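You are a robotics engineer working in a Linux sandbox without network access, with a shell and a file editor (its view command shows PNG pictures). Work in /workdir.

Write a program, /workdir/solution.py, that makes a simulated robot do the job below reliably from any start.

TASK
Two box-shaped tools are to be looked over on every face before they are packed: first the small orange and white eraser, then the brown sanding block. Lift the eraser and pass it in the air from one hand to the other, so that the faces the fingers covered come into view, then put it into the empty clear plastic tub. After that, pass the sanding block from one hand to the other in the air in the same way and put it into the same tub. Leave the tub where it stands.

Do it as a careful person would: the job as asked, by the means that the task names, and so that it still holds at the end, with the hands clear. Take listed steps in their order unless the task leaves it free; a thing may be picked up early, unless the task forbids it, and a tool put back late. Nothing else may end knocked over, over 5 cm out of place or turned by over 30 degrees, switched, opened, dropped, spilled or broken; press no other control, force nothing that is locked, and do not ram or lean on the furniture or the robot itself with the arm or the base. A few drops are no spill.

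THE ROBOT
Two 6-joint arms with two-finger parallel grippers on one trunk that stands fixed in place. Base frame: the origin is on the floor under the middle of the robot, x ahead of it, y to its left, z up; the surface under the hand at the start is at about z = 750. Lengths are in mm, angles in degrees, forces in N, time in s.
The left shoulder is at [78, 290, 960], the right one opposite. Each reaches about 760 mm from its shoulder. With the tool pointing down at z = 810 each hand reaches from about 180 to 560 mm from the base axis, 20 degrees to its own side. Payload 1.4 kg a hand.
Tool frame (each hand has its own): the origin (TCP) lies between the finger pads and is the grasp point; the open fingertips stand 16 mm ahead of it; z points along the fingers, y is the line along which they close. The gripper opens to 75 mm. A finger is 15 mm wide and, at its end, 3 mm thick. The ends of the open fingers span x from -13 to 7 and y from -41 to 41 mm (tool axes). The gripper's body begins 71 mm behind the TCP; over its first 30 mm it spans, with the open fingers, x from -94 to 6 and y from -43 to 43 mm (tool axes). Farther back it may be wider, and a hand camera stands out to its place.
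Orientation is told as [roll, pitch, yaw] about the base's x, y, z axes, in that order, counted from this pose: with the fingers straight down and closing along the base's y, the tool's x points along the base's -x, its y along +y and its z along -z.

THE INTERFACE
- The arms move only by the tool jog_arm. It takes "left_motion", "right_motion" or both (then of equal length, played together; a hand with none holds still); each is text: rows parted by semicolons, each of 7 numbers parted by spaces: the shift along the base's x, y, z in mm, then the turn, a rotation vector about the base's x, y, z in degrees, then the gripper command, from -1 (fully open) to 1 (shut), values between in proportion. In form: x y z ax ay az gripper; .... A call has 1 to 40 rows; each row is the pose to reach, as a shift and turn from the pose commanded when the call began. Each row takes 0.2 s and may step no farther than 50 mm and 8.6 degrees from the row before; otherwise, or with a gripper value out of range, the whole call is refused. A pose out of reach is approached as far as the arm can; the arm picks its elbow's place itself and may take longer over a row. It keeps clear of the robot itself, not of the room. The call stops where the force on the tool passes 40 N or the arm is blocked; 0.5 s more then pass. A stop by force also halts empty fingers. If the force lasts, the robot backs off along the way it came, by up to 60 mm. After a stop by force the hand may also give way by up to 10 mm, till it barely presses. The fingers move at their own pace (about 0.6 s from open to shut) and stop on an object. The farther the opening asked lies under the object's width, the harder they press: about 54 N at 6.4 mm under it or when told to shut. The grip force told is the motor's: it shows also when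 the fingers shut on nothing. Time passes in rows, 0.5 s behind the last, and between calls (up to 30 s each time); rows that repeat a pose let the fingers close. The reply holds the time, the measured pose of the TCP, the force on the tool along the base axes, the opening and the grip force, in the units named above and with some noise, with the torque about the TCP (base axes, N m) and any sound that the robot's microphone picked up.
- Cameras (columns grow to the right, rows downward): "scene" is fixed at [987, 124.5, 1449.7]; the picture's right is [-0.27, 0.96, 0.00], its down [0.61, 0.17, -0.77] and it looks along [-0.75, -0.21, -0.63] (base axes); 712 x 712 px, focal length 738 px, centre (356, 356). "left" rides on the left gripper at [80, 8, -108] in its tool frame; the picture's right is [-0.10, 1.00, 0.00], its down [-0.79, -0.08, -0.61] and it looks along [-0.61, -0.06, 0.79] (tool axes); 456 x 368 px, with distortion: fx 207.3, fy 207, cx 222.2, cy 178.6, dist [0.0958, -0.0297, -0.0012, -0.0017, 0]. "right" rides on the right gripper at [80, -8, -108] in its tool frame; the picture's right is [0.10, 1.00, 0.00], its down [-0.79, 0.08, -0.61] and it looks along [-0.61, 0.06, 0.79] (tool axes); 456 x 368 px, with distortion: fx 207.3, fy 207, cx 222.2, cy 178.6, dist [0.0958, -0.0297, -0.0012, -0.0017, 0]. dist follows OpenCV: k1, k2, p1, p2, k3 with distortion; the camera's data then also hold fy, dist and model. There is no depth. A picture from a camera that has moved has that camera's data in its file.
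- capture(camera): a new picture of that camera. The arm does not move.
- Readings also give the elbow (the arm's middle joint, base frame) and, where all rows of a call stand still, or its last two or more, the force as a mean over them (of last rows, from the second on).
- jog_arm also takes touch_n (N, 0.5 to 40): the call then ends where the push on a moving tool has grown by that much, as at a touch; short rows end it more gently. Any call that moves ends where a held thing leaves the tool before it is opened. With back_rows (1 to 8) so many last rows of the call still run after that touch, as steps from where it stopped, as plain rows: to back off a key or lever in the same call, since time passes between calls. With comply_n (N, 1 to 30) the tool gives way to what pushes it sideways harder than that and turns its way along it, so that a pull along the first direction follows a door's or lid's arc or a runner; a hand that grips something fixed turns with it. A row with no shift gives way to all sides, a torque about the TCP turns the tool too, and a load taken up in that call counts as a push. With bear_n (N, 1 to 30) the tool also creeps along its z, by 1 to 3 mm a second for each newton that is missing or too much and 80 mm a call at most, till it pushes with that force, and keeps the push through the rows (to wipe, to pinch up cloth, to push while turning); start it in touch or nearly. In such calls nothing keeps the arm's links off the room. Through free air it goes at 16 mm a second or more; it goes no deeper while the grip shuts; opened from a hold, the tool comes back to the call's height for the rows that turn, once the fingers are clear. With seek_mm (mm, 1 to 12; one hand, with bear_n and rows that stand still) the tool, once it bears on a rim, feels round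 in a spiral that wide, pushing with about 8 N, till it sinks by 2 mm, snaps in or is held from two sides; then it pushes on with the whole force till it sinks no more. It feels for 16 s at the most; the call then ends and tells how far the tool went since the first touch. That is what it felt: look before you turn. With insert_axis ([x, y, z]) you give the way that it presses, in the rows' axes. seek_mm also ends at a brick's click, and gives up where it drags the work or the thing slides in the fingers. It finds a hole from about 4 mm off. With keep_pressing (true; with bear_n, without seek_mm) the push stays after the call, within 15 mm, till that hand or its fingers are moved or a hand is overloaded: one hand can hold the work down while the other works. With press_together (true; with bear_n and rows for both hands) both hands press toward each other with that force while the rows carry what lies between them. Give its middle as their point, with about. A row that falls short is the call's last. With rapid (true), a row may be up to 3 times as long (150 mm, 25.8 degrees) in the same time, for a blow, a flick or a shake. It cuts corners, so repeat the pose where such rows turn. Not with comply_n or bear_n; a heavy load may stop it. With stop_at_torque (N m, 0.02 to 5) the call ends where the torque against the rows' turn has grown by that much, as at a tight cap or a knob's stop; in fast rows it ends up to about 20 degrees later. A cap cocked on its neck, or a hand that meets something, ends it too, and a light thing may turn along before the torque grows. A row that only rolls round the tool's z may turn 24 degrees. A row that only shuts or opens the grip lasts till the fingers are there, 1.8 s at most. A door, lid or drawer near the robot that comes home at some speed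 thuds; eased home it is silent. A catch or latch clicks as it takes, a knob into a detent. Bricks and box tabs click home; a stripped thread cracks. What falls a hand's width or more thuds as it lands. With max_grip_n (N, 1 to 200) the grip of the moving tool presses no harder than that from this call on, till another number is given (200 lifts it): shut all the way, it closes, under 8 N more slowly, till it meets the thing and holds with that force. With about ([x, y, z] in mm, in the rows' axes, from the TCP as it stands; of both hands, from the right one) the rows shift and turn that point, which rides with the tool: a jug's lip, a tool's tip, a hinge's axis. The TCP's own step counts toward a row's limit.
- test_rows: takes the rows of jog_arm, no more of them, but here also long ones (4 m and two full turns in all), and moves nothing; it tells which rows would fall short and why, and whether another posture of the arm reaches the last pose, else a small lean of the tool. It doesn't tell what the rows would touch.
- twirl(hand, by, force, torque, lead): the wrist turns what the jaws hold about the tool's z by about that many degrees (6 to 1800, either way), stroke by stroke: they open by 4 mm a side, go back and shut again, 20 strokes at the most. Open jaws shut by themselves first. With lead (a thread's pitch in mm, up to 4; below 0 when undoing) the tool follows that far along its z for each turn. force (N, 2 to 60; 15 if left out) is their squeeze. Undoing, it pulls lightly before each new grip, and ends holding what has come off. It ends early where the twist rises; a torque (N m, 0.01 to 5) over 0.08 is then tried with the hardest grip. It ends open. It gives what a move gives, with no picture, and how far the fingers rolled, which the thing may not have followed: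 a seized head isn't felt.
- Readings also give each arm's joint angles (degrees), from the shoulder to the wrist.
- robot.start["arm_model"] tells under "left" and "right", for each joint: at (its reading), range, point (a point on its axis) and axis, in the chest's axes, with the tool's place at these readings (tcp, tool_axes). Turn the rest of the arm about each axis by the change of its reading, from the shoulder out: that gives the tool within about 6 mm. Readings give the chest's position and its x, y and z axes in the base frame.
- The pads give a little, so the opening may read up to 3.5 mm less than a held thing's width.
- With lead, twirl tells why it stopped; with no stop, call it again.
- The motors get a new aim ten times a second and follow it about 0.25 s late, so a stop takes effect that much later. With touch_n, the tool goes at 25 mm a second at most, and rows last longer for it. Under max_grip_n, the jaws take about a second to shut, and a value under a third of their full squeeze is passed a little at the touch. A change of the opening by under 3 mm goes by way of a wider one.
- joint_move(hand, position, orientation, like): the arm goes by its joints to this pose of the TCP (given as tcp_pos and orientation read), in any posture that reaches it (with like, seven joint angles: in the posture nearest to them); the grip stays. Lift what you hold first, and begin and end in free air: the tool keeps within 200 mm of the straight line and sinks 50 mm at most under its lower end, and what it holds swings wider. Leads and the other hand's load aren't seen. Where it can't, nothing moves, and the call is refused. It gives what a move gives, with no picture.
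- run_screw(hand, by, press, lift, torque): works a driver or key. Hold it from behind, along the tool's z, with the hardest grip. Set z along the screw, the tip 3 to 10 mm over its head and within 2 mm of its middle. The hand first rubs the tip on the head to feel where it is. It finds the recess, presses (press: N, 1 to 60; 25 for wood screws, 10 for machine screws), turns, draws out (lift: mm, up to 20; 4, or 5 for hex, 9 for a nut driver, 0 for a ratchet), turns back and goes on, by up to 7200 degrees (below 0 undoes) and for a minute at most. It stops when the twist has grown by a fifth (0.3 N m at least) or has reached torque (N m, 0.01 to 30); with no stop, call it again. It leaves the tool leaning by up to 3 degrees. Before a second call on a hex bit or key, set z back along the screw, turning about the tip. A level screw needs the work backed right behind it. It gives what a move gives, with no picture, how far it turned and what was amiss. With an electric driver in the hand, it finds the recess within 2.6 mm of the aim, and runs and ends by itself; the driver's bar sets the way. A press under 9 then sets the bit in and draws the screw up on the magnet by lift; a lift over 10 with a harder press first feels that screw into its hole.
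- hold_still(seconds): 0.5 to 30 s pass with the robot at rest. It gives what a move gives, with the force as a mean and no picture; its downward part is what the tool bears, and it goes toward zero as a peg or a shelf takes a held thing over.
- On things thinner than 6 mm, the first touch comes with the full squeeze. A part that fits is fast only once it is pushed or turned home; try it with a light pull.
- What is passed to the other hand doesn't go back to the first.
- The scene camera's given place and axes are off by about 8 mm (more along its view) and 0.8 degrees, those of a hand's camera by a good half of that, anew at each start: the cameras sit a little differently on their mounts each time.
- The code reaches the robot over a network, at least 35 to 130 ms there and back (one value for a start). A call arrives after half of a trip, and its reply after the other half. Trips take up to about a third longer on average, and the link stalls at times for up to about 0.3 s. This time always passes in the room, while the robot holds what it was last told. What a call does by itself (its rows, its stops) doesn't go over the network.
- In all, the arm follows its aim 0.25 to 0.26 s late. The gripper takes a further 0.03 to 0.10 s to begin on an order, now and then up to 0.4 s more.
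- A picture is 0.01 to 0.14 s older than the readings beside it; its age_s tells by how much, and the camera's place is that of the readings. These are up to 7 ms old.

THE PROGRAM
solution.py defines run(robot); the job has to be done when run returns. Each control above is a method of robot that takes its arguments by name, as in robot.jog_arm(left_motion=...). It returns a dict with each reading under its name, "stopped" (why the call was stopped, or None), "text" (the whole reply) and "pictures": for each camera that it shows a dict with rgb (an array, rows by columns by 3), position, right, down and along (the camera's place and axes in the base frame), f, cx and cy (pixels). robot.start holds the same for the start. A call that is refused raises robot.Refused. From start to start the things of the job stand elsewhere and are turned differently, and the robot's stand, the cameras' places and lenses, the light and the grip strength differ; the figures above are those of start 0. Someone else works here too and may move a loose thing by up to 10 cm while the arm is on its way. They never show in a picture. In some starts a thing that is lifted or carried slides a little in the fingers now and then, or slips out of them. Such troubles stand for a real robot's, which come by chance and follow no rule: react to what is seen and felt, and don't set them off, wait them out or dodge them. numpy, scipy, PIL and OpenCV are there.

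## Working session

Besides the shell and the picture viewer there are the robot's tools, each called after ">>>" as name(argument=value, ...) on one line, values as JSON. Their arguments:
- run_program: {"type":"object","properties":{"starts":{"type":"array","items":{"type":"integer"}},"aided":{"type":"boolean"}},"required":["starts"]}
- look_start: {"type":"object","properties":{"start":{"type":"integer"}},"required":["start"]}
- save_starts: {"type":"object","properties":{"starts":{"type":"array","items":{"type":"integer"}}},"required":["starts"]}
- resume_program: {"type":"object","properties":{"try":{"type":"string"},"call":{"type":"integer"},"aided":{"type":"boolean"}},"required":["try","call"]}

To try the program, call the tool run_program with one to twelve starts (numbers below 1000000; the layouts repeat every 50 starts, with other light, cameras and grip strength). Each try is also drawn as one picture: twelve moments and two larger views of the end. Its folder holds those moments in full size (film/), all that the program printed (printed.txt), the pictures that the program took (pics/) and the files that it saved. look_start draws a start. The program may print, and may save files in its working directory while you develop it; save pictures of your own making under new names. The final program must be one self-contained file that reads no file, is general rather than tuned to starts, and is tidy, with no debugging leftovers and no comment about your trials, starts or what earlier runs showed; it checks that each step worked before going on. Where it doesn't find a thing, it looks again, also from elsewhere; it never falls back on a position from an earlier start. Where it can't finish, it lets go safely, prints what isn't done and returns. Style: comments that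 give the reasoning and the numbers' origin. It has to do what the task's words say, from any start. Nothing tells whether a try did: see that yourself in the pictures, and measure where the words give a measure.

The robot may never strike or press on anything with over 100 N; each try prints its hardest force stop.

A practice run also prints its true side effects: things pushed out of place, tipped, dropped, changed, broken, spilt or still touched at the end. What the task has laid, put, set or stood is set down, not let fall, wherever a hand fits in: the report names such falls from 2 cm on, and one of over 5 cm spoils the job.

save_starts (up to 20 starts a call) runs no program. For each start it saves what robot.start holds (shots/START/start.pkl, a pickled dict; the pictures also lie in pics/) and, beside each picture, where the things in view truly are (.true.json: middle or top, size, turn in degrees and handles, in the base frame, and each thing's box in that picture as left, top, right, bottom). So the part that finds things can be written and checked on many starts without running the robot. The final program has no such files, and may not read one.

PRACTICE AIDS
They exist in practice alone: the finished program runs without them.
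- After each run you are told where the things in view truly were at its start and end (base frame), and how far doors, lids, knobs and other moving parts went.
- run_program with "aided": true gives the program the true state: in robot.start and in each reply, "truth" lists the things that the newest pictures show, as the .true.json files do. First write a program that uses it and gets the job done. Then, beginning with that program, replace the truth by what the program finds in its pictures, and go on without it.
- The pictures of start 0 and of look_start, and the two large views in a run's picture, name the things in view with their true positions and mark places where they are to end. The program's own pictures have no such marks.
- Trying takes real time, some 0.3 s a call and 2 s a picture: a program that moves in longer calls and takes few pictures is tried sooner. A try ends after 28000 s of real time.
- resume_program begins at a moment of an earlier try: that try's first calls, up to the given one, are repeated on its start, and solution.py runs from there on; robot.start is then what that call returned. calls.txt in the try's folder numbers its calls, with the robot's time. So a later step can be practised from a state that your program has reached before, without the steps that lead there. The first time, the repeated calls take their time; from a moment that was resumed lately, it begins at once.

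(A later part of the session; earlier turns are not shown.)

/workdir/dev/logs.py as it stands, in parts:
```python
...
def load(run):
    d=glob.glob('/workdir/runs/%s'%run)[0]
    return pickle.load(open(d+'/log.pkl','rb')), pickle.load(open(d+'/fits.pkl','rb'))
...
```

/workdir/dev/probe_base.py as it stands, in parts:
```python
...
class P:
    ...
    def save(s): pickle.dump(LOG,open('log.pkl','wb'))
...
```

View /workdir/dev/a.jpg

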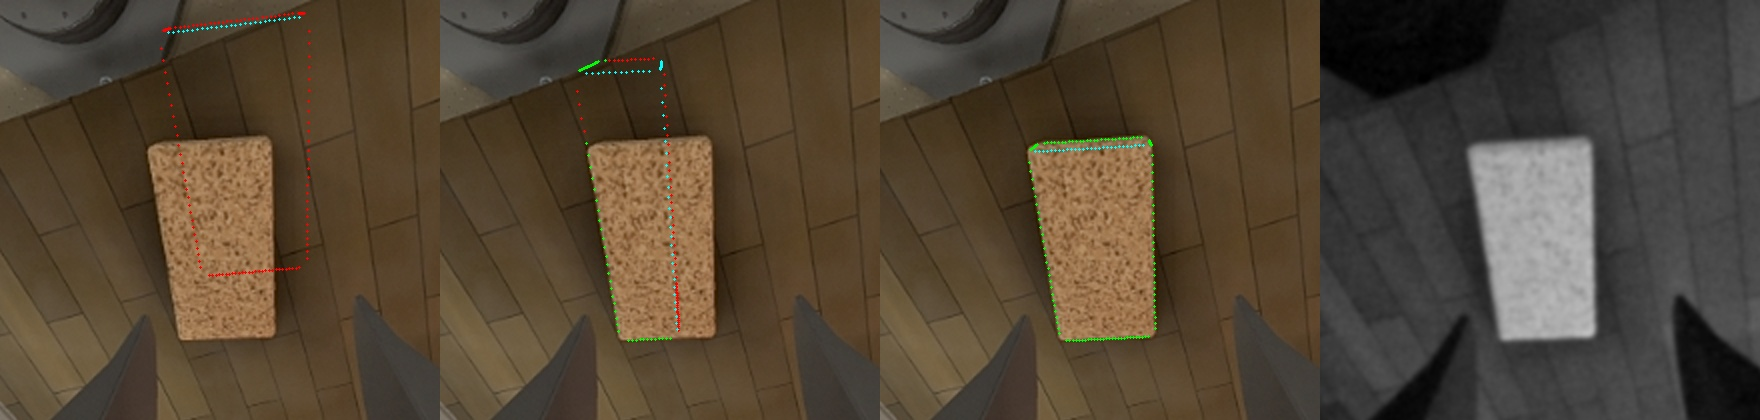

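>>> run_program(starts=[414,415,416,417,418,419,420,421,422,423,424,425])

```text
start 414: the program ran to its end; ended at 218 s after 112 calls; force stops 0; side effects: none; picture: runs/053_start414/film.png
truly, at the start (base frame, mm): eraser middle [573.0, -208.0, 756.0], turned 12.0 degrees; scrap tub middle [451.0, -26.0, 785.0], turned -123.0 degrees; sanding block middle [483.0, 171.0, 765.0], turned -1.0 degrees
truly, at the end (base frame, mm): eraser middle [454.0, -67.0, 765.0], turned -115.0 degrees; scrap tub middle [451.0, -26.0, 785.0], turned -123.0 degrees; sanding block middle [440.0, -22.0, 785.0], turned -133.0 degrees; pot of red poster paint middle [400.0, 710.0, 771.0], turned 90.0 degrees; pot of green poster paint middle [400.0, 800.0, 771.0], turned 90.0 degrees; unpainted foam flower head middle [570.0, 711.0, 759.0], turned 104.0 degrees; flat paint brush middle [475.0, 790.0, 755.0], turned 92.0 degrees
truly, parts that move: wooden box lid turns from 0 (shut) to 100 (open) degrees: -0 at the start, -0 to -0 on the way, -0 at the end
Done: the eraser was passed from hand to hand and is in the tub.
Done: the sanding block was passed from hand to hand and is in the tub.

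start 415: the program ran to its end; ended at 250 s after 119 calls; force stops 0; side effects: none; picture: runs/053_start415/film.png
truly, at the start (base frame, mm): eraser middle [487.0, -257.0, 756.0], turned -140.0 degrees; scrap tub middle [367.0, 34.0, 785.0], turned -28.0 degrees; sanding block middle [447.0, 302.0, 765.0], turned 159.0 degrees; foam offcut middle [679.0, 251.0, 819.0], turned 96.0 degrees
truly, at the end (base frame, mm): scrap tub middle [367.0, 34.0, 785.0], turned -28.0 degrees; sanding block middle [363.0, 49.0, 785.0], turned 155.0 degrees; wooden box lid middle [700.0, -526.0, 819.0], turned to -0.0 degrees (shut 0.0, open 100.0)
truly, parts that move: wooden box lid turns from 0 (shut) to 100 (open) degrees: -0 at the start, -0 to -0 on the way, -0 at the end
Done: the eraser was passed from hand to hand and is in the tub.
Done: the sanding block was passed from hand to hand and is in the tub.

start 416: the program ran to its end; ended at 225 s after 104 calls; force stops 0; side effects: none; picture: runs/053_start416/film.png
truly, at the start (base frame, mm): eraser middle [393.0, -196.0, 756.0], turned -152.0 degrees; scrap tub middle [397.0, 38.0, 785.0], turned 71.0 degrees; sanding block middle [410.0, 342.0, 765.0], turned 167.0 degrees; foam offcut middle [678.0, 183.0, 789.0], turned 2.0 degrees; foam offcut middle [679.0, 301.0, 819.0], turned 96.0 degrees
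truly, at the end (base frame, mm): eraser middle [421.0, 26.0, 765.0], turned -109.0 degrees; scrap tub middle [397.0, 38.0, 785.0], turned 71.0 degrees; sanding block middle [381.0, 45.0, 785.0], turned 71.0 degrees; wooden box lid middle [700.0, -476.0, 819.0], turned to -0.0 degrees (shut 0.0, open 100.0); foam offcut middle [679.0, 301.0, 819.0], turned 96.0 degrees; foam offcut middle [692.0, 367.0, 786.0], turned 65.0 degrees
truly, parts that move: wooden box lid turns from 0 (shut) to 100 (open) degrees: -0 at the start, -0 to -0 on the way, -0 at the end
The eraser has shifted in the left hand.
Done: the eraser was passed from hand to hand and is in the tub.
Done: the sanding block was passed from hand to hand and is in the tub.

start 417: the program ran to its end; ended at 249 s after 118 calls; force stops 0; side effects: none; picture: runs/053_start417/film.png
truly, at the start (base frame, mm): eraser middle [405.0, -273.0, 756.0], turned 158.0 degrees; scrap tub middle [482.0, 134.0, 785.0], turned 1.0 degrees; sanding block middle [465.0, 294.0, 765.0], turned -125.0 degrees; foam offcut middle [678.0, 183.0, 789.0], turned 3.0 degrees
truly, at the end (base frame, mm): eraser middle [496.0, 111.0, 765.0], turned 4.0 degrees; scrap tub middle [482.0, 134.0, 785.0], turned 1.0 degrees; sanding block middle [494.0, 134.0, 785.0], turned 9.0 degrees; wooden box lid middle [700.0, -476.0, 819.0], turned to -0.0 degrees (shut 0.0, open 100.0); foam offcut middle [679.0, 301.0, 819.0], turned 96.0 degrees
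truly, parts that move: wooden box lid turns from 0 (shut) to 100 (open) degrees: -0 at the start, -0 to -0 on the way, -0 at the end
Done: the eraser was passed from hand to hand and is in the tub.
Done: the sanding block was passed from hand to hand and is in the tub.

start 418: the program ran to its end; ended at 254 s after 125 calls; force stops 0; side effects: none; picture: runs/053_start418/film.png
truly, at the start (base frame, mm): eraser middle [363.0, -291.0, 756.0], turned -154.0 degrees; scrap tub middle [400.0, -48.0, 785.0], turned 93.0 degrees; sanding block middle [470.0, 260.0, 765.0], turned -80.0 degrees
truly, at the end (base frame, mm): eraser middle [369.0, -17.0, 765.0], turned -89.0 degrees; scrap tub middle [400.0, -48.0, 785.0], turned 93.0 degrees; sanding block middle [412.0, -58.0, 785.0], turned 94.0 degrees; wooden box lid middle [700.0, -576.0, 819.0], turned to -0.0 degrees (shut 0.0, open 100.0)
truly, parts that move: wooden box lid turns from 0 (shut) to 100 (open) degrees: -0 at the start, -0 to -0 on the way, -0 at the end
The sanding block is not where the left hand last saw it.
Done: the eraser was passed from hand to hand and is in the tub.
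Done: the sanding block was passed from hand to hand and is in the tub.

start 419: the program ran to its end; ended at 272 s after 121 calls; force stops 0; side effects: none; picture: runs/053_start419/film.png
truly, at the start (base frame, mm): eraser middle [446.0, -194.0, 756.0], turned -106.0 degrees; scrap tub middle [415.0, -4.0, 785.0], turned -167.0 degrees; sanding block middle [463.0, 222.0, 765.0], turned 88.0 degrees
truly, at the end (base frame, mm): eraser middle [387.0, -37.0, 765.0], turned 13.0 degrees; scrap tub middle [415.0, -4.0, 785.0], turned -167.0 degrees; sanding block middle [415.0, 9.0, 785.0], turned -172.0 degrees
truly, parts that move: wooden box lid turns from 0 (shut) to 100 (open) degrees: -0 at the start, -0 to -0 on the way, -0 at the end
The eraser is not where the right hand last saw it.
The sanding block has shifted in the right hand.
Done: the eraser was passed from hand to hand and is in the tub.
Done: the sanding block was passed from hand to hand and is in the tub.

start 420: the program ran to its end; ended at 257 s after 113 calls; force stops 0; side effects: none; picture: runs/053_start420/film.png
truly, at the start (base frame, mm): eraser middle [424.0, -310.0, 756.0], turned 165.0 degrees; scrap tub middle [514.0, -98.0, 785.0], turned 36.0 degrees; sanding block middle [482.0, 195.0, 765.0], turned 29.0 degrees
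truly, at the end (base frame, mm): eraser middle [500.0, -146.0, 765.0], turned 43.0 degrees; scrap tub middle [514.0, -98.0, 785.0], turned 36.0 degrees; sanding block middle [517.0, -86.0, 785.0], turned -157.0 degrees
truly, parts that move: wooden box lid turns from 0 (shut) to 100 (open) degrees: -0 at the start, -0 to -0 on the way, -0 at the end
The eraser is not where the right hand last saw it.
The sanding block has shifted in the left hand.
Done: the eraser was passed from hand to hand and is in the tub.
Done: the sanding block was passed from hand to hand and is in the tub.

start 421: the program ran to its end; ended at 229 s after 111 calls; force stops 0; side effects: none; picture: runs/053_start421/film.png
truly, at the start (base frame, mm): eraser middle [552.0, -356.0, 756.0], turned 137.0 degrees; scrap tub middle [513.0, 29.0, 785.0], turned -32.0 degrees; sanding block middle [446.0, 247.0, 765.0], turned -159.0 degrees
truly, at the end (base frame, mm): eraser middle [477.0, 20.0, 765.0], turned -35.0 degrees; scrap tub middle [513.0, 29.0, 785.0], turned -32.0 degrees; sanding block middle [528.0, 33.0, 785.0], turned 147.0 degrees
truly, parts that move: wooden box lid turns from 0 (shut) to 100 (open) degrees: -0 at the start, -0 to -0 on the way, -0 at the end
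Done: the eraser was passed from hand to hand and is in the tub.
Done: the sanding block was passed from hand to hand and is in the tub.

start 422: the program ran to its end; ended at 235 s after 114 calls; force stops 0; side effects: none; picture: runs/053_start422/film.png
truly, at the start (base frame, mm): eraser middle [561.0, -278.0, 756.0], turned 90.0 degrees; scrap tub middle [423.0, -45.0, 785.0], turned 19.0 degrees; sanding block middle [461.0, 200.0, 765.0], turned 169.0 degrees
truly, at the end (base frame, mm): eraser middle [403.0, -80.0, 765.0], turned 19.0 degrees; scrap tub middle [422.0, -42.0, 785.0], turned 19.0 degrees; sanding block middle [422.0, -31.0, 785.0], turned 14.0 degrees; pot of red poster paint middle [400.0, 710.0, 771.0], turned 90.0 degrees; pot of green poster paint middle [400.0, 800.0, 771.0], turned 90.0 degrees
truly, parts that move: wooden box lid turns from 0 (shut) to 100 (open) degrees: -0 at the start, -0 to -0 on the way, -0 at the end
The sanding block has shifted in the left hand.
Done: the eraser was passed from hand to hand and is in the tub.
Done: the sanding block was passed from hand to hand and is in the tub.

start 423: the program ran to its end; ended at 267 s after 124 calls; force stops 0; side effects: none; picture: runs/053_start423/film.png
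truly, at the start (base frame, mm): eraser middle [531.0, -234.0, 756.0], turned -43.0 degrees; scrap tub middle [479.0, -68.0, 785.0], turned -130.0 degrees; sanding block middle [374.0, 207.0, 765.0], turned 48.0 degrees
truly, at the end (base frame, mm): eraser middle [480.0, -104.0, 765.0], turned -129.0 degrees; scrap tub middle [479.0, -68.0, 785.0], turned -130.0 degrees; sanding block middle [473.0, -61.0, 785.0], turned -142.0 degrees; wooden box lid middle [700.0, -576.0, 819.0], turned to -0.0 degrees (shut 0.0, open 100.0)
truly, parts that move: wooden box lid turns from 0 (shut) to 100 (open) degrees: -0 at the start, -0 to -0 on the way, -0 at the end
The eraser is not where the right hand last saw it.
Done: the eraser was passed from hand to hand and is in the tub.
Done: the sanding block was passed from hand to hand and is in the tub.

start 424: the program ran to its end; ended at 237 s after 119 calls; force stops 0; side effects: none; picture: runs/053_start424/film.png
truly, at the start (base frame, mm): eraser middle [469.0, -136.0, 756.0], turned -95.0 degrees; scrap tub middle [388.0, 88.0, 785.0], turned -18.0 degrees; sanding block middle [439.0, 380.0, 765.0], turned -130.0 degrees; wooden box lid middle [700.0, -476.0, 819.0], turned to -0.0 degrees (shut 0.0, open 100.0)
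truly, at the end (base frame, mm): eraser middle [347.0, 70.0, 765.0], turned -18.0 degrees; scrap tub middle [388.0, 88.0, 785.0], turned -17.0 degrees; sanding block middle [398.0, 93.0, 785.0], turned 164.0 degrees; wooden box lid middle [700.0, -476.0, 819.0], turned to -0.0 degrees (shut 0.0, open 100.0); foam offcut middle [679.0, 301.0, 819.0], turned 96.0 degrees; foam offcut middle [692.0, 367.0, 786.0], turned 65.0 degrees
truly, parts that move: wooden box lid turns from 0 (shut) to 100 (open) degrees: -0 at the start, -0 to -0 on the way, -0 at the end
Done: the eraser was passed from hand to hand and is in the tub.
Done: the sanding block was passed from hand to hand and is in the tub.

start 425: the program ran to its end; ended at 264 s after 129 calls; force stops 0; side effects: none; picture: runs/053_start425/film.png
truly, at the start (base frame, mm): eraser middle [530.0, -163.0, 756.0], turned 168.0 degrees; scrap tub middle [583.0, 46.0, 785.0], turned 120.0 degrees; sanding block middle [528.0, 335.0, 765.0], turned 39.0 degrees
truly, at the end (base frame, mm): eraser middle [627.0, 18.0, 765.0], turned -90.0 degrees; scrap tub middle [583.0, 46.0, 785.0], turned 120.0 degrees; sanding block middle [578.0, 56.0, 785.0], turned -81.0 degrees
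The eraser has shifted in the left hand.
Done: the eraser was passed from hand to hand and is in the tub.
Done: the sanding block was passed from hand to hand and is in the tub.
```

>>> run_program(starts=[426,427,428,429,430,431,432,433,434,435,436,437])

```text
start 426: the program ran to its end; ended at 229 s after 110 calls; force stops 0; side effects: none; picture: runs/054_start426/film.png
truly, at the start (base frame, mm): eraser middle [503.0, -145.0, 756.0], turned 149.0 degrees; scrap tub middle [484.0, 2.0, 785.0], turned -81.0 degrees; sanding block middle [491.0, 241.0, 765.0], turned 161.0 degrees
truly, at the end (base frame, mm): eraser middle [516.0, -21.0, 765.0], turned -90.0 degrees; scrap tub middle [484.0, 2.0, 785.0], turned -81.0 degrees; sanding block middle [478.0, 7.0, 785.0], turned 84.0 degrees; pot of red poster paint middle [400.0, 760.0, 771.0], turned 90.0 degrees
truly, parts that move: wooden box lid turns from 0 (shut) to 100 (open) degrees: -0 at the start, -0 to -0 on the way, -0 at the end
Done: the eraser was passed from hand to hand and is in the tub.
Done: the sanding block was passed from hand to hand and is in the tub.

start 427: the program ran to its end; ended at 246 s after 131 calls; force stops 0; side effects: none; picture: runs/054_start427/film.png
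truly, at the start (base frame, mm): eraser middle [507.0, -201.0, 756.0], turned 92.0 degrees; scrap tub middle [383.0, -32.0, 785.0], turned -102.0 degrees; sanding block middle [456.0, 287.0, 765.0], turned 159.0 degrees; foam offcut middle [678.0, 183.0, 789.0], turned 3.0 degrees; foam offcut middle [679.0, 301.0, 819.0], turned 96.0 degrees
truly, at the end (base frame, mm): eraser middle [407.0, -42.0, 765.0], turned -104.0 degrees; scrap tub middle [383.0, -32.0, 785.0], turned -102.0 degrees; sanding block middle [366.0, -31.0, 785.0], turned 78.0 degrees; wooden box lid middle [700.0, -476.0, 819.0], turned to -0.0 degrees (shut 0.0, open 100.0); foam offcut middle [679.0, 301.0, 819.0], turned 96.0 degrees; foam offcut middle [692.0, 367.0, 786.0], turned 65.0 degrees; wooden box middle [700.0, -476.0, 781.0], turned 85.0 degrees
truly, parts that move: wooden box lid turns from 0 (shut) to 100 (open) degrees: -0 at the start, -0 to -0 on the way, -0 at the end
The sanding block is not where the left hand last saw it.
Done: the eraser was passed from hand to hand and is in the tub.
Done: the sanding block was passed from hand to hand and is in the tub.

start 428: the program ran to its end; ended at 271 s after 133 calls; force stops 0; side effects: none; picture: runs/054_start428/film.png
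truly, at the start (base frame, mm): eraser middle [553.0, -154.0, 757.0], turned 161.0 degrees; scrap tub middle [397.0, 66.0, 785.0], turned -59.0 degrees; sanding block middle [464.0, 330.0, 765.0], turned -48.0 degrees; foam offcut middle [678.0, 183.0, 789.0], turned 2.0 degrees
truly, at the end (base frame, mm): eraser middle [358.0, 80.0, 765.0], turned -59.0 degrees; scrap tub middle [397.0, 66.0, 785.0], turned -59.0 degrees; sanding block middle [410.0, 77.0, 785.0], turned -58.0 degrees; wooden box lid middle [700.0, -476.0, 819.0], turned to -0.0 degrees (shut 0.0, open 100.0); pencil middle [500.0, -790.0, 754.0], turned 96.0 degrees
truly, parts that move: wooden box lid turns from 0 (shut) to 100 (open) degrees: -0 at the start, -0 to -0 on the way, -0 at the end
The eraser could not be passed as it was held.
Done: the eraser was passed from hand to hand and is in the tub.
Done: the sanding block was passed from hand to hand and is in the tub.

start 429: the program ran to its end; ended at 344 s after 174 calls; force stops 0; side effects: none; picture: runs/054_start429/film.png
truly, at the start (base frame, mm): eraser middle [553.0, -321.0, 756.0], turned -37.0 degrees; scrap tub middle [477.0, -7.0, 785.0], turned -30.0 degrees; sanding block middle [523.0, 223.0, 765.0], turned -97.0 degrees
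truly, at the end (base frame, mm): eraser middle [443.0, -23.0, 765.0], turned 149.0 degrees; scrap tub middle [477.0, -7.0, 785.0], turned -30.0 degrees; sanding block middle [481.0, 2.0, 785.0], turned 150.0 degrees
truly, parts that move: wooden box lid turns from 0 (shut) to 100 (open) degrees: -0 at the start, -0 to -0 on the way, -0 at the end
The left hand was stopped: stopped in row 7 (left hand): the held thing left the tool; the commanded pose is now the measured one.
The left hand was stopped: stopped in row 7 (left hand): the held thing left the tool; the commanded pose is now the measured one.
The sanding block is not where the left hand last saw it.
The sanding block has shifted in the left hand.
The sanding block has shifted in the right hand.
Done: the eraser was passed from hand to hand and is in the tub.
Done: the sanding block was passed from hand to hand and is in the tub.

start 430: the program ran to its end; ended at 225 s after 120 calls; force stops 0; side effects: none; picture: runs/054_start430/film.png
truly, at the start (base frame, mm): eraser middle [358.0, -115.0, 756.0], turned 165.0 degrees; scrap tub middle [430.0, 88.0, 785.0], turned -157.0 degrees; sanding block middle [422.0, 280.0, 765.0], turned -82.0 degrees; foam offcut middle [679.0, 301.0, 819.0], turned 96.0 degrees; foam offcut middle [678.0, 183.0, 789.0], turned 3.0 degrees; foam offcut middle [704.0, 279.0, 810.0], turned 144.0 degrees; foam offcut middle [722.0, 179.0, 823.0], turned 94.0 degrees
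truly, at the end (base frame, mm): eraser middle [447.0, 65.0, 765.0], turned 24.0 degrees; scrap tub middle [430.0, 88.0, 785.0], turned -157.0 degrees; sanding block middle [425.0, 96.0, 785.0], turned 28.0 degrees; wooden box lid middle [700.0, -476.0, 819.0], turned to -0.0 degrees (shut 0.0, open 100.0); foam offcut middle [679.0, 301.0, 819.0], turned 96.0 degrees; foam offcut middle [692.0, 367.0, 786.0], turned 65.0 degrees
truly, parts that move: wooden box lid turns from 0 (shut) to 100 (open) degrees: -0 at the start, -0 to -0 on the way, -0 at the end
The eraser has shifted in the left hand.
Done: the eraser was passed from hand to hand and is in the tub.
Done: the sanding block was passed from hand to hand and is in the tub.

start 431: the program ran to its end; ended at 211 s after 109 calls; force stops 0; side effects: none; picture: runs/054_start431/film.png
truly, at the start (base frame, mm): eraser middle [460.0, -286.0, 756.0], turned 75.0 degrees; scrap tub middle [387.0, -54.0, 785.0], turned 146.0 degrees; sanding block middle [480.0, 348.0, 765.0], turned 170.0 degrees; foam offcut middle [679.0, 251.0, 819.0], turned 96.0 degrees; foam offcut middle [678.0, 133.0, 789.0], turned 2.0 degrees
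truly, at the end (base frame, mm): eraser middle [352.0, -66.0, 765.0], turned 145.0 degrees; scrap tub middle [387.0, -54.0, 785.0], turned 146.0 degrees; sanding block middle [381.0, -46.0, 785.0], turned -36.0 degrees; wooden box lid middle [700.0, -526.0, 819.0], turned to -0.0 degrees (shut 0.0, open 100.0); foam sheet offcut middle [674.0, 481.0, 766.0], turned 102.0 degrees
truly, parts that move: wooden box lid turns from 0 (shut) to 100 (open) degrees: -0 at the start, -0 to -0 on the way, -0 at the end
Done: the eraser was passed from hand to hand and is in the tub.
Done: the sanding block was passed from hand to hand and is in the tub.

start 432: the program ran to its end; ended at 210 s after 100 calls; force stops 0; side effects: none; picture: runs/054_start432/film.png
truly, at the start (base frame, mm): eraser middle [425.0, -194.0, 756.0], turned 125.0 degrees; scrap tub middle [509.0, -19.0, 785.0], turned -35.0 degrees; sanding block middle [460.0, 180.0, 765.0], turned 20.0 degrees
truly, at the end (base frame, mm): eraser middle [480.0, -34.0, 765.0], turned -35.0 degrees; scrap tub middle [509.0, -19.0, 785.0], turned -35.0 degrees; sanding block middle [518.0, -14.0, 785.0], turned 145.0 degrees
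truly, parts that move: wooden box lid turns from 0 (shut) to 100 (open) degrees: -0 at the start, -0 to -0 on the way, -0 at the end
Done: the eraser was passed from hand to hand and is in the tub.
Done: the sanding block was passed from hand to hand and is in the tub.

start 433: the program ran to its end; ended at 243 s after 123 calls; force stops 0; side effects: none; picture: runs/054_start433/film.png
truly, at the start (base frame, mm): eraser middle [524.0, -329.0, 756.0], turned 104.0 degrees; scrap tub middle [486.0, 56.0, 785.0], turned -95.0 degrees; sanding block middle [492.0, 288.0, 765.0], turned 27.0 degrees
truly, at the end (base frame, mm): eraser middle [511.0, 17.0, 765.0], turned 79.0 degrees; scrap tub middle [486.0, 56.0, 785.0], turned -95.0 degrees; sanding block middle [478.0, 55.0, 785.0], turned -111.0 degrees
truly, parts that move: wooden box lid turns from 0 (shut) to 100 (open) degrees: -0 at the start, -0 to -0 on the way, -0 at the end
Done: the eraser was passed from hand to hand and is in the tub.
Done: the sanding block was passed from hand to hand and is in the tub.

start 434: the program ran to its end; ended at 253 s after 132 calls; force stops 0; side effects: none; picture: runs/054_start434/film.png
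truly, at the start (base frame, mm): eraser middle [389.0, -241.0, 756.0], turned -96.0 degrees; scrap tub middle [394.0, -47.0, 785.0], turned 101.0 degrees; sanding block middle [515.0, 301.0, 765.0], turned 175.0 degrees
truly, at the end (base frame, mm): eraser middle [359.0, -28.0, 765.0], turned 102.0 degrees; scrap tub middle [394.0, -47.0, 785.0], turned 101.0 degrees; sanding block middle [410.0, -58.0, 785.0], turned 102.0 degrees; pot of red poster paint middle [400.0, 710.0, 771.0], turned 90.0 degrees; pot of green poster paint middle [400.0, 800.0, 771.0], turned 90.0 degrees; unpainted foam flower head middle [569.0, 711.0, 759.0], turned 104.0 degrees; flat paint brush middle [475.0, 790.0, 755.0], turned 92.0 degrees
truly, parts that move: wooden box lid turns from 0 (shut) to 100 (open) degrees: -0 at the start, -0 to -0 on the way, -0 at the end
The sanding block is not where the left hand last saw it.
Done: the eraser was passed from hand to hand and is in the tub.
Done: the sanding block was passed from hand to hand and is in the tub.

start 435: the program ran to its end; ended at 212 s after 110 calls; force stops 0; side effects: none; picture: runs/054_start435/film.png
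truly, at the start (base frame, mm): eraser middle [510.0, -288.0, 756.0], turned 115.0 degrees; scrap tub middle [458.0, -66.0, 785.0], turned 5.0 degrees; sanding block middle [424.0, 110.0, 765.0], turned 26.0 degrees
truly, at the end (base frame, mm): eraser middle [444.0, -94.0, 765.0], turned 7.0 degrees; scrap tub middle [458.0, -66.0, 785.0], turned 5.0 degrees; sanding block middle [461.0, -53.0, 785.0], turned -176.0 degrees
truly, parts that move: wooden box lid turns from 0 (shut) to 100 (open) degrees: -0 at the start, -0 to -0 on the way, -0 at the end
Done: the eraser was passed from hand to hand and is in the tub.
Done: the sanding block was passed from hand to hand and is in the tub.

start 436: the program ran to its end; ended at 217 s after 108 calls; force stops 0; side effects: none; picture: runs/054_start436/film.png
truly, at the start (base frame, mm): eraser middle [530.0, -215.0, 756.0], turned -94.0 degrees; scrap tub middle [367.0, -61.0, 785.0], turned -6.0 degrees; sanding block middle [424.0, 270.0, 765.0], turned -51.0 degrees; foam offcut middle [679.0, 201.0, 819.0], turned 96.0 degrees; foam offcut middle [678.0, 83.0, 789.0], turned 3.0 degrees
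truly, at the end (base frame, mm): eraser middle [340.0, -90.0, 765.0], turned 174.0 degrees; scrap tub middle [367.0, -61.0, 785.0], turned -6.0 degrees; sanding block middle [360.0, -57.0, 785.0], turned 177.0 degrees; wooden box lid middle [700.0, -576.0, 819.0], turned to -0.0 degrees (shut 0.0, open 100.0)
truly, parts that move: wooden box lid turns from 0 (shut) to 100 (open) degrees: -0 at the start, -0 to -0 on the way, -0 at the end
Done: the eraser was passed from hand to hand and is in the tub.
Done: the sanding block was passed from hand to hand and is in the tub.

start 437: the program ran to its end; ended at 274 s after 141 calls; force stops 0; side effects: none; picture: runs/054_start437/film.png
truly, at the start (base frame, mm): eraser middle [638.0, -321.0, 756.0], turned -134.0 degrees; scrap tub middle [476.0, -42.0, 785.0], turned -118.0 degrees; sanding block middle [479.0, 166.0, 765.0], turned -178.0 degrees
truly, at the end (base frame, mm): eraser middle [480.0, -82.0, 765.0], turned 64.0 degrees; scrap tub middle [476.0, -42.0, 785.0], turned -118.0 degrees; sanding block middle [471.0, -33.0, 785.0], turned 48.0 degrees
truly, parts that move: wooden box lid turns from 0 (shut) to 100 (open) degrees: -0 at the start, -0 to -0 on the way, -0 at the end
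The eraser could not be passed as it was held.
Done: the eraser was passed from hand to hand and is in the tub.
Done: the sanding block was passed from hand to hand and is in the tub.
```

```bash
cd /workdir; cat > dev/t_passes.py <<'E'
import glob,json,sys,numpy as np
from PIL import Image, ImageDraw
def passes(run):
    fs=[f for f in sorted(glob.glob(run+'/pics/*.json')) if 'scene' not in f and '/000_' not in f]
    P=[json.load(open(f)) for f in fs]; out=[]
    for i in range(1,len(fs)):
        a,b=P[i-1],P[i]; n=[int(f.split('/')[-1][:3]) for f in fs[i-1:i+1]]
        if fs[i][-7:]==fs[i-1][-7:] and n[1]-n[0]>=2 and b['position'][2]>930 and abs(b['down'][1])>0.5 and np.linalg.norm(np.subtract(a['position'],b['position']))<6 and (i+1==len(fs) or np.linalg.norm(np.subtract(P[i+1]['position'],b['position']))>0): out.append(fs[i])
    return out
tiles=[]
for s in range(426,438):
    ps=passes(f'runs/054_start{s}')
    for side in ('left','right'):
        c=[p for p in ps if side in p]
        print(s,side,[p[-14:-5] for p in c],end='; ')
        tiles.append((f'{s} '+side,c[-1][:-5]+'.png' if c else None))
    print()
W,H=220,200
im=Image.new('RGB',(W*8,H*4))
for i,(t,f) in enumerate(tiles):
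    if f:
        x=Image.open(f).convert('RGB').crop((85,0,371,260)).resize((W,H)).point(lambda v:255*(v/255)**0.75); ImageDraw.Draw(x).text((3,3),t,fill='yellow'); im.paste(x,((i%8)*W,(i//8)*H))
for j,r in enumerate(('053_start415','054_start429')):
    x=Image.open(sorted(glob.glob(f'runs/{r}/pics/*.png'))[-1]).convert('RGB').crop((85,0,371,260)).resize((W,H)); ImageDraw.Draw(x).text((3,3),r+' end',fill='yellow'); im.paste(x,(j*W,3*H))
im.save('dev/a.jpg',quality=85)
E
python3 dev/t_passes.py; cat runs/05[0134]_start*/printed.txt | grep -v '^Done' | cut -c1-60 | sort | uniq -c | sort -rn; grep -l 'left the tool' runs/05[0134]_start*/printed.txt; grep -l 'shifted' runs/05[0134]_start*/printed.txt | wc -l; grep -l 'could not be passed' runs/05[0134]_start*/printed.txt | wc -l;  grep -l 'not where' runs/05[0134]_start*/printed.txt | wc -l
```

```text
426 left ['/041_left', '/047_left']; 426 right ['100_right', '104_right']; 
427 left ['/052_left', '/057_left', '/062_left']; 427 right ['135_right']; 
428 left ['/081_left', '/086_left']; 428 right ['132_right', '137_right']; 
429 left ['/055_left', '/061_left']; 429 right ['172_right', '176_right']; 
430 left ['/041_left', '/046_left']; 430 right ['110_right', '115_right']; 
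431 left ['/035_left', '/041_left', '/046_left']; 431 right ['109_right', '114_right']; 
432 left ['/040_left', '/045_left']; 432 right ['095_right', '100_right']; 
433 left ['/040_left', '/044_left', '/057_left']; 433 right ['119_right', '123_right']; 
434 left ['/049_left', '/054_left']; 434 right ['125_right', '132_right', '137_right']; 
435 left ['/050_left', '/056_left']; 435 right ['109_right', '114_right']; 
436 left ['/048_left', '/053_left']; 436 right ['107_right', '112_right']; 
437 left ['/072_left', '/077_left']; 437 right ['140_right', '144_right']; 
      6 The eraser has shifted in the left hand.
      5 The sanding block is not where the left hand last saw it.
      5 The eraser could not be passed as it was held.
      4 The sanding block has shifted in the left hand.
      4 The eraser is not where the right hand last saw it.
      3 The sanding block has shifted in the right hand.
      3 The left hand was stopped: stopped in row 7 (left hand): the
      2 The sanding block is not where it was seen.
      1 The right hand was stopped: stopped in row 8 (right hand): t
      1 The left hand did not get the eraser.
runs/050_start394/printed.txt
runs/051_start406/printed.txt
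runs/054_start429/printed.txt
12
5
10
```

View /workdir/dev/a.jpg

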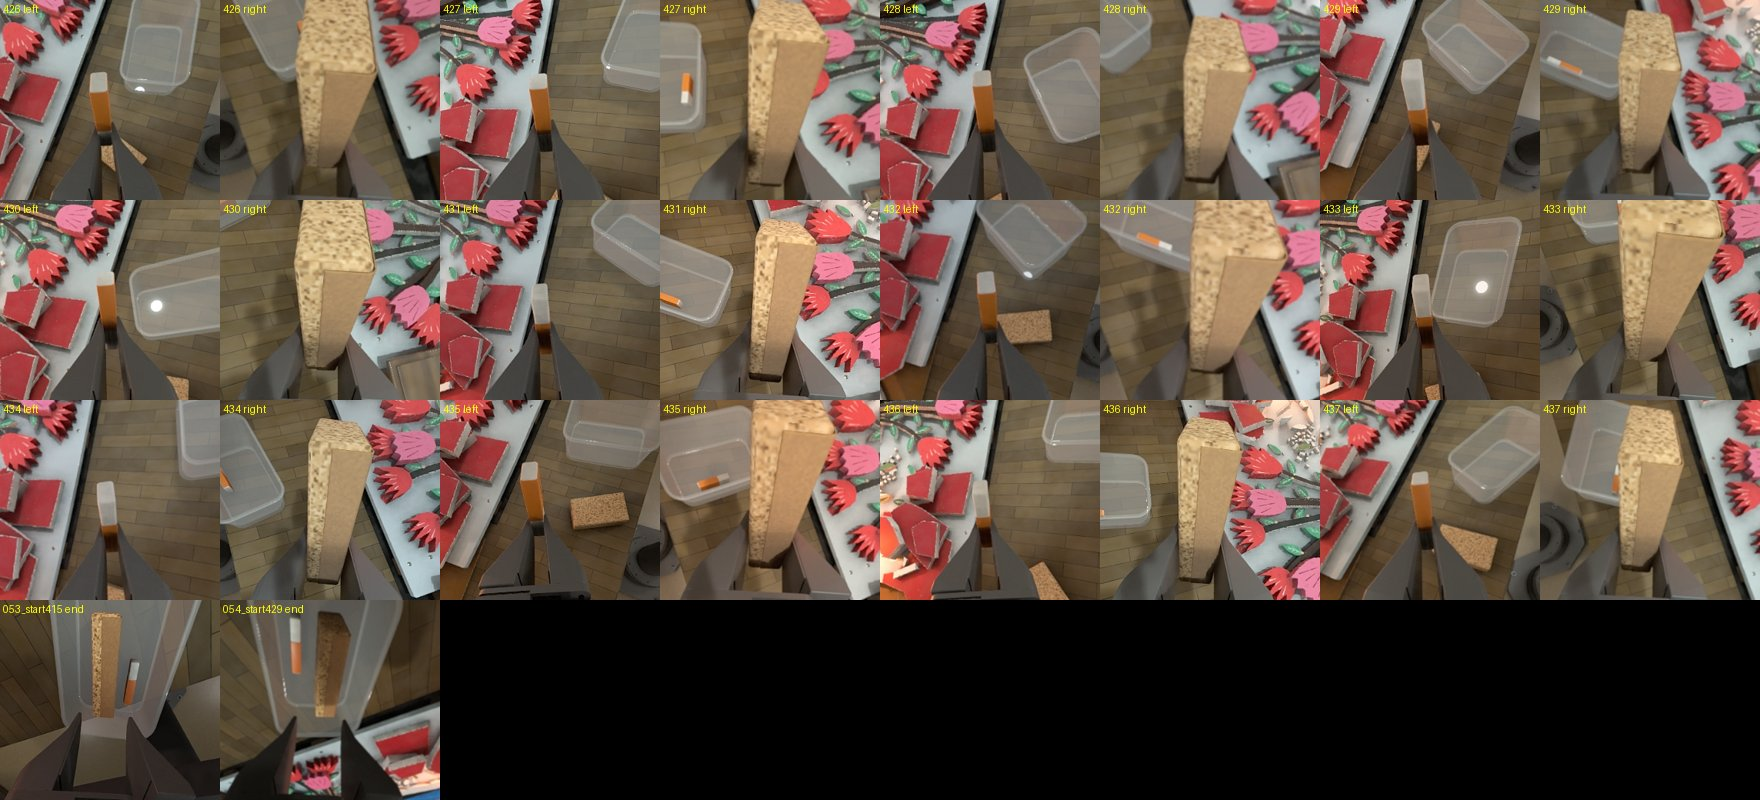

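```bash
cd /workdir; python3 - <<'E'
import glob,json
for r,lo,hi in (('054_start429',70,150),('051_start406',45,66)):
    print(r,[(f.split('/')[-1][:-5],round(json.load(open(f))['position'][2])) for f in sorted(glob.glob(f'runs/{r}/pics/*.json')) if lo<=int(f.split('/')[-1][:3])<=hi])
E
cmp solution.py dev/solution_050.py && echo "final file unchanged"; grep -n -i 'start [0-9]\|trial\|#dev\|truth\|pickle\|note(' solution.py; grep -n '^import\|^from' solution.py; wc -l solution.py
```

```text
054_start429 [('071_left', 882), ('076_left', 957), ('079_scene', 1391), ('083_left', 992), ('087_left', 916), ('089_left', 878), ('091_left', 877), ('093_left', 877), ('100_scene', 1391), ('104_left', 992), ('108_left', 914), ('110_left', 879), ('112_left', 876), ('114_left', 876), ('121_scene', 1391), ('125_left', 993), ('127_left', 915), ('132_scene', 1391), ('135_left', 1011), ('137_left', 1008), ('140_left', 1010), ('143_left', 980), ('146_left', 917), ('148_left', 880), ('150_left', 880)]
051_start406 [('047_right', 864), ('050_right', 840), ('053_right', 840), ('060_scene', 1392), ('064_right', 954)]
final file unchanged
13:import contextlib
14:import itertools
16:import cv2
17:import numpy as np
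18:from scipy.ndimage import gaussian_filter1d
19:from scipy.optimize import differential_evolution
20:from scipy.spatial.transform import Rotation
1817 solution.py
```

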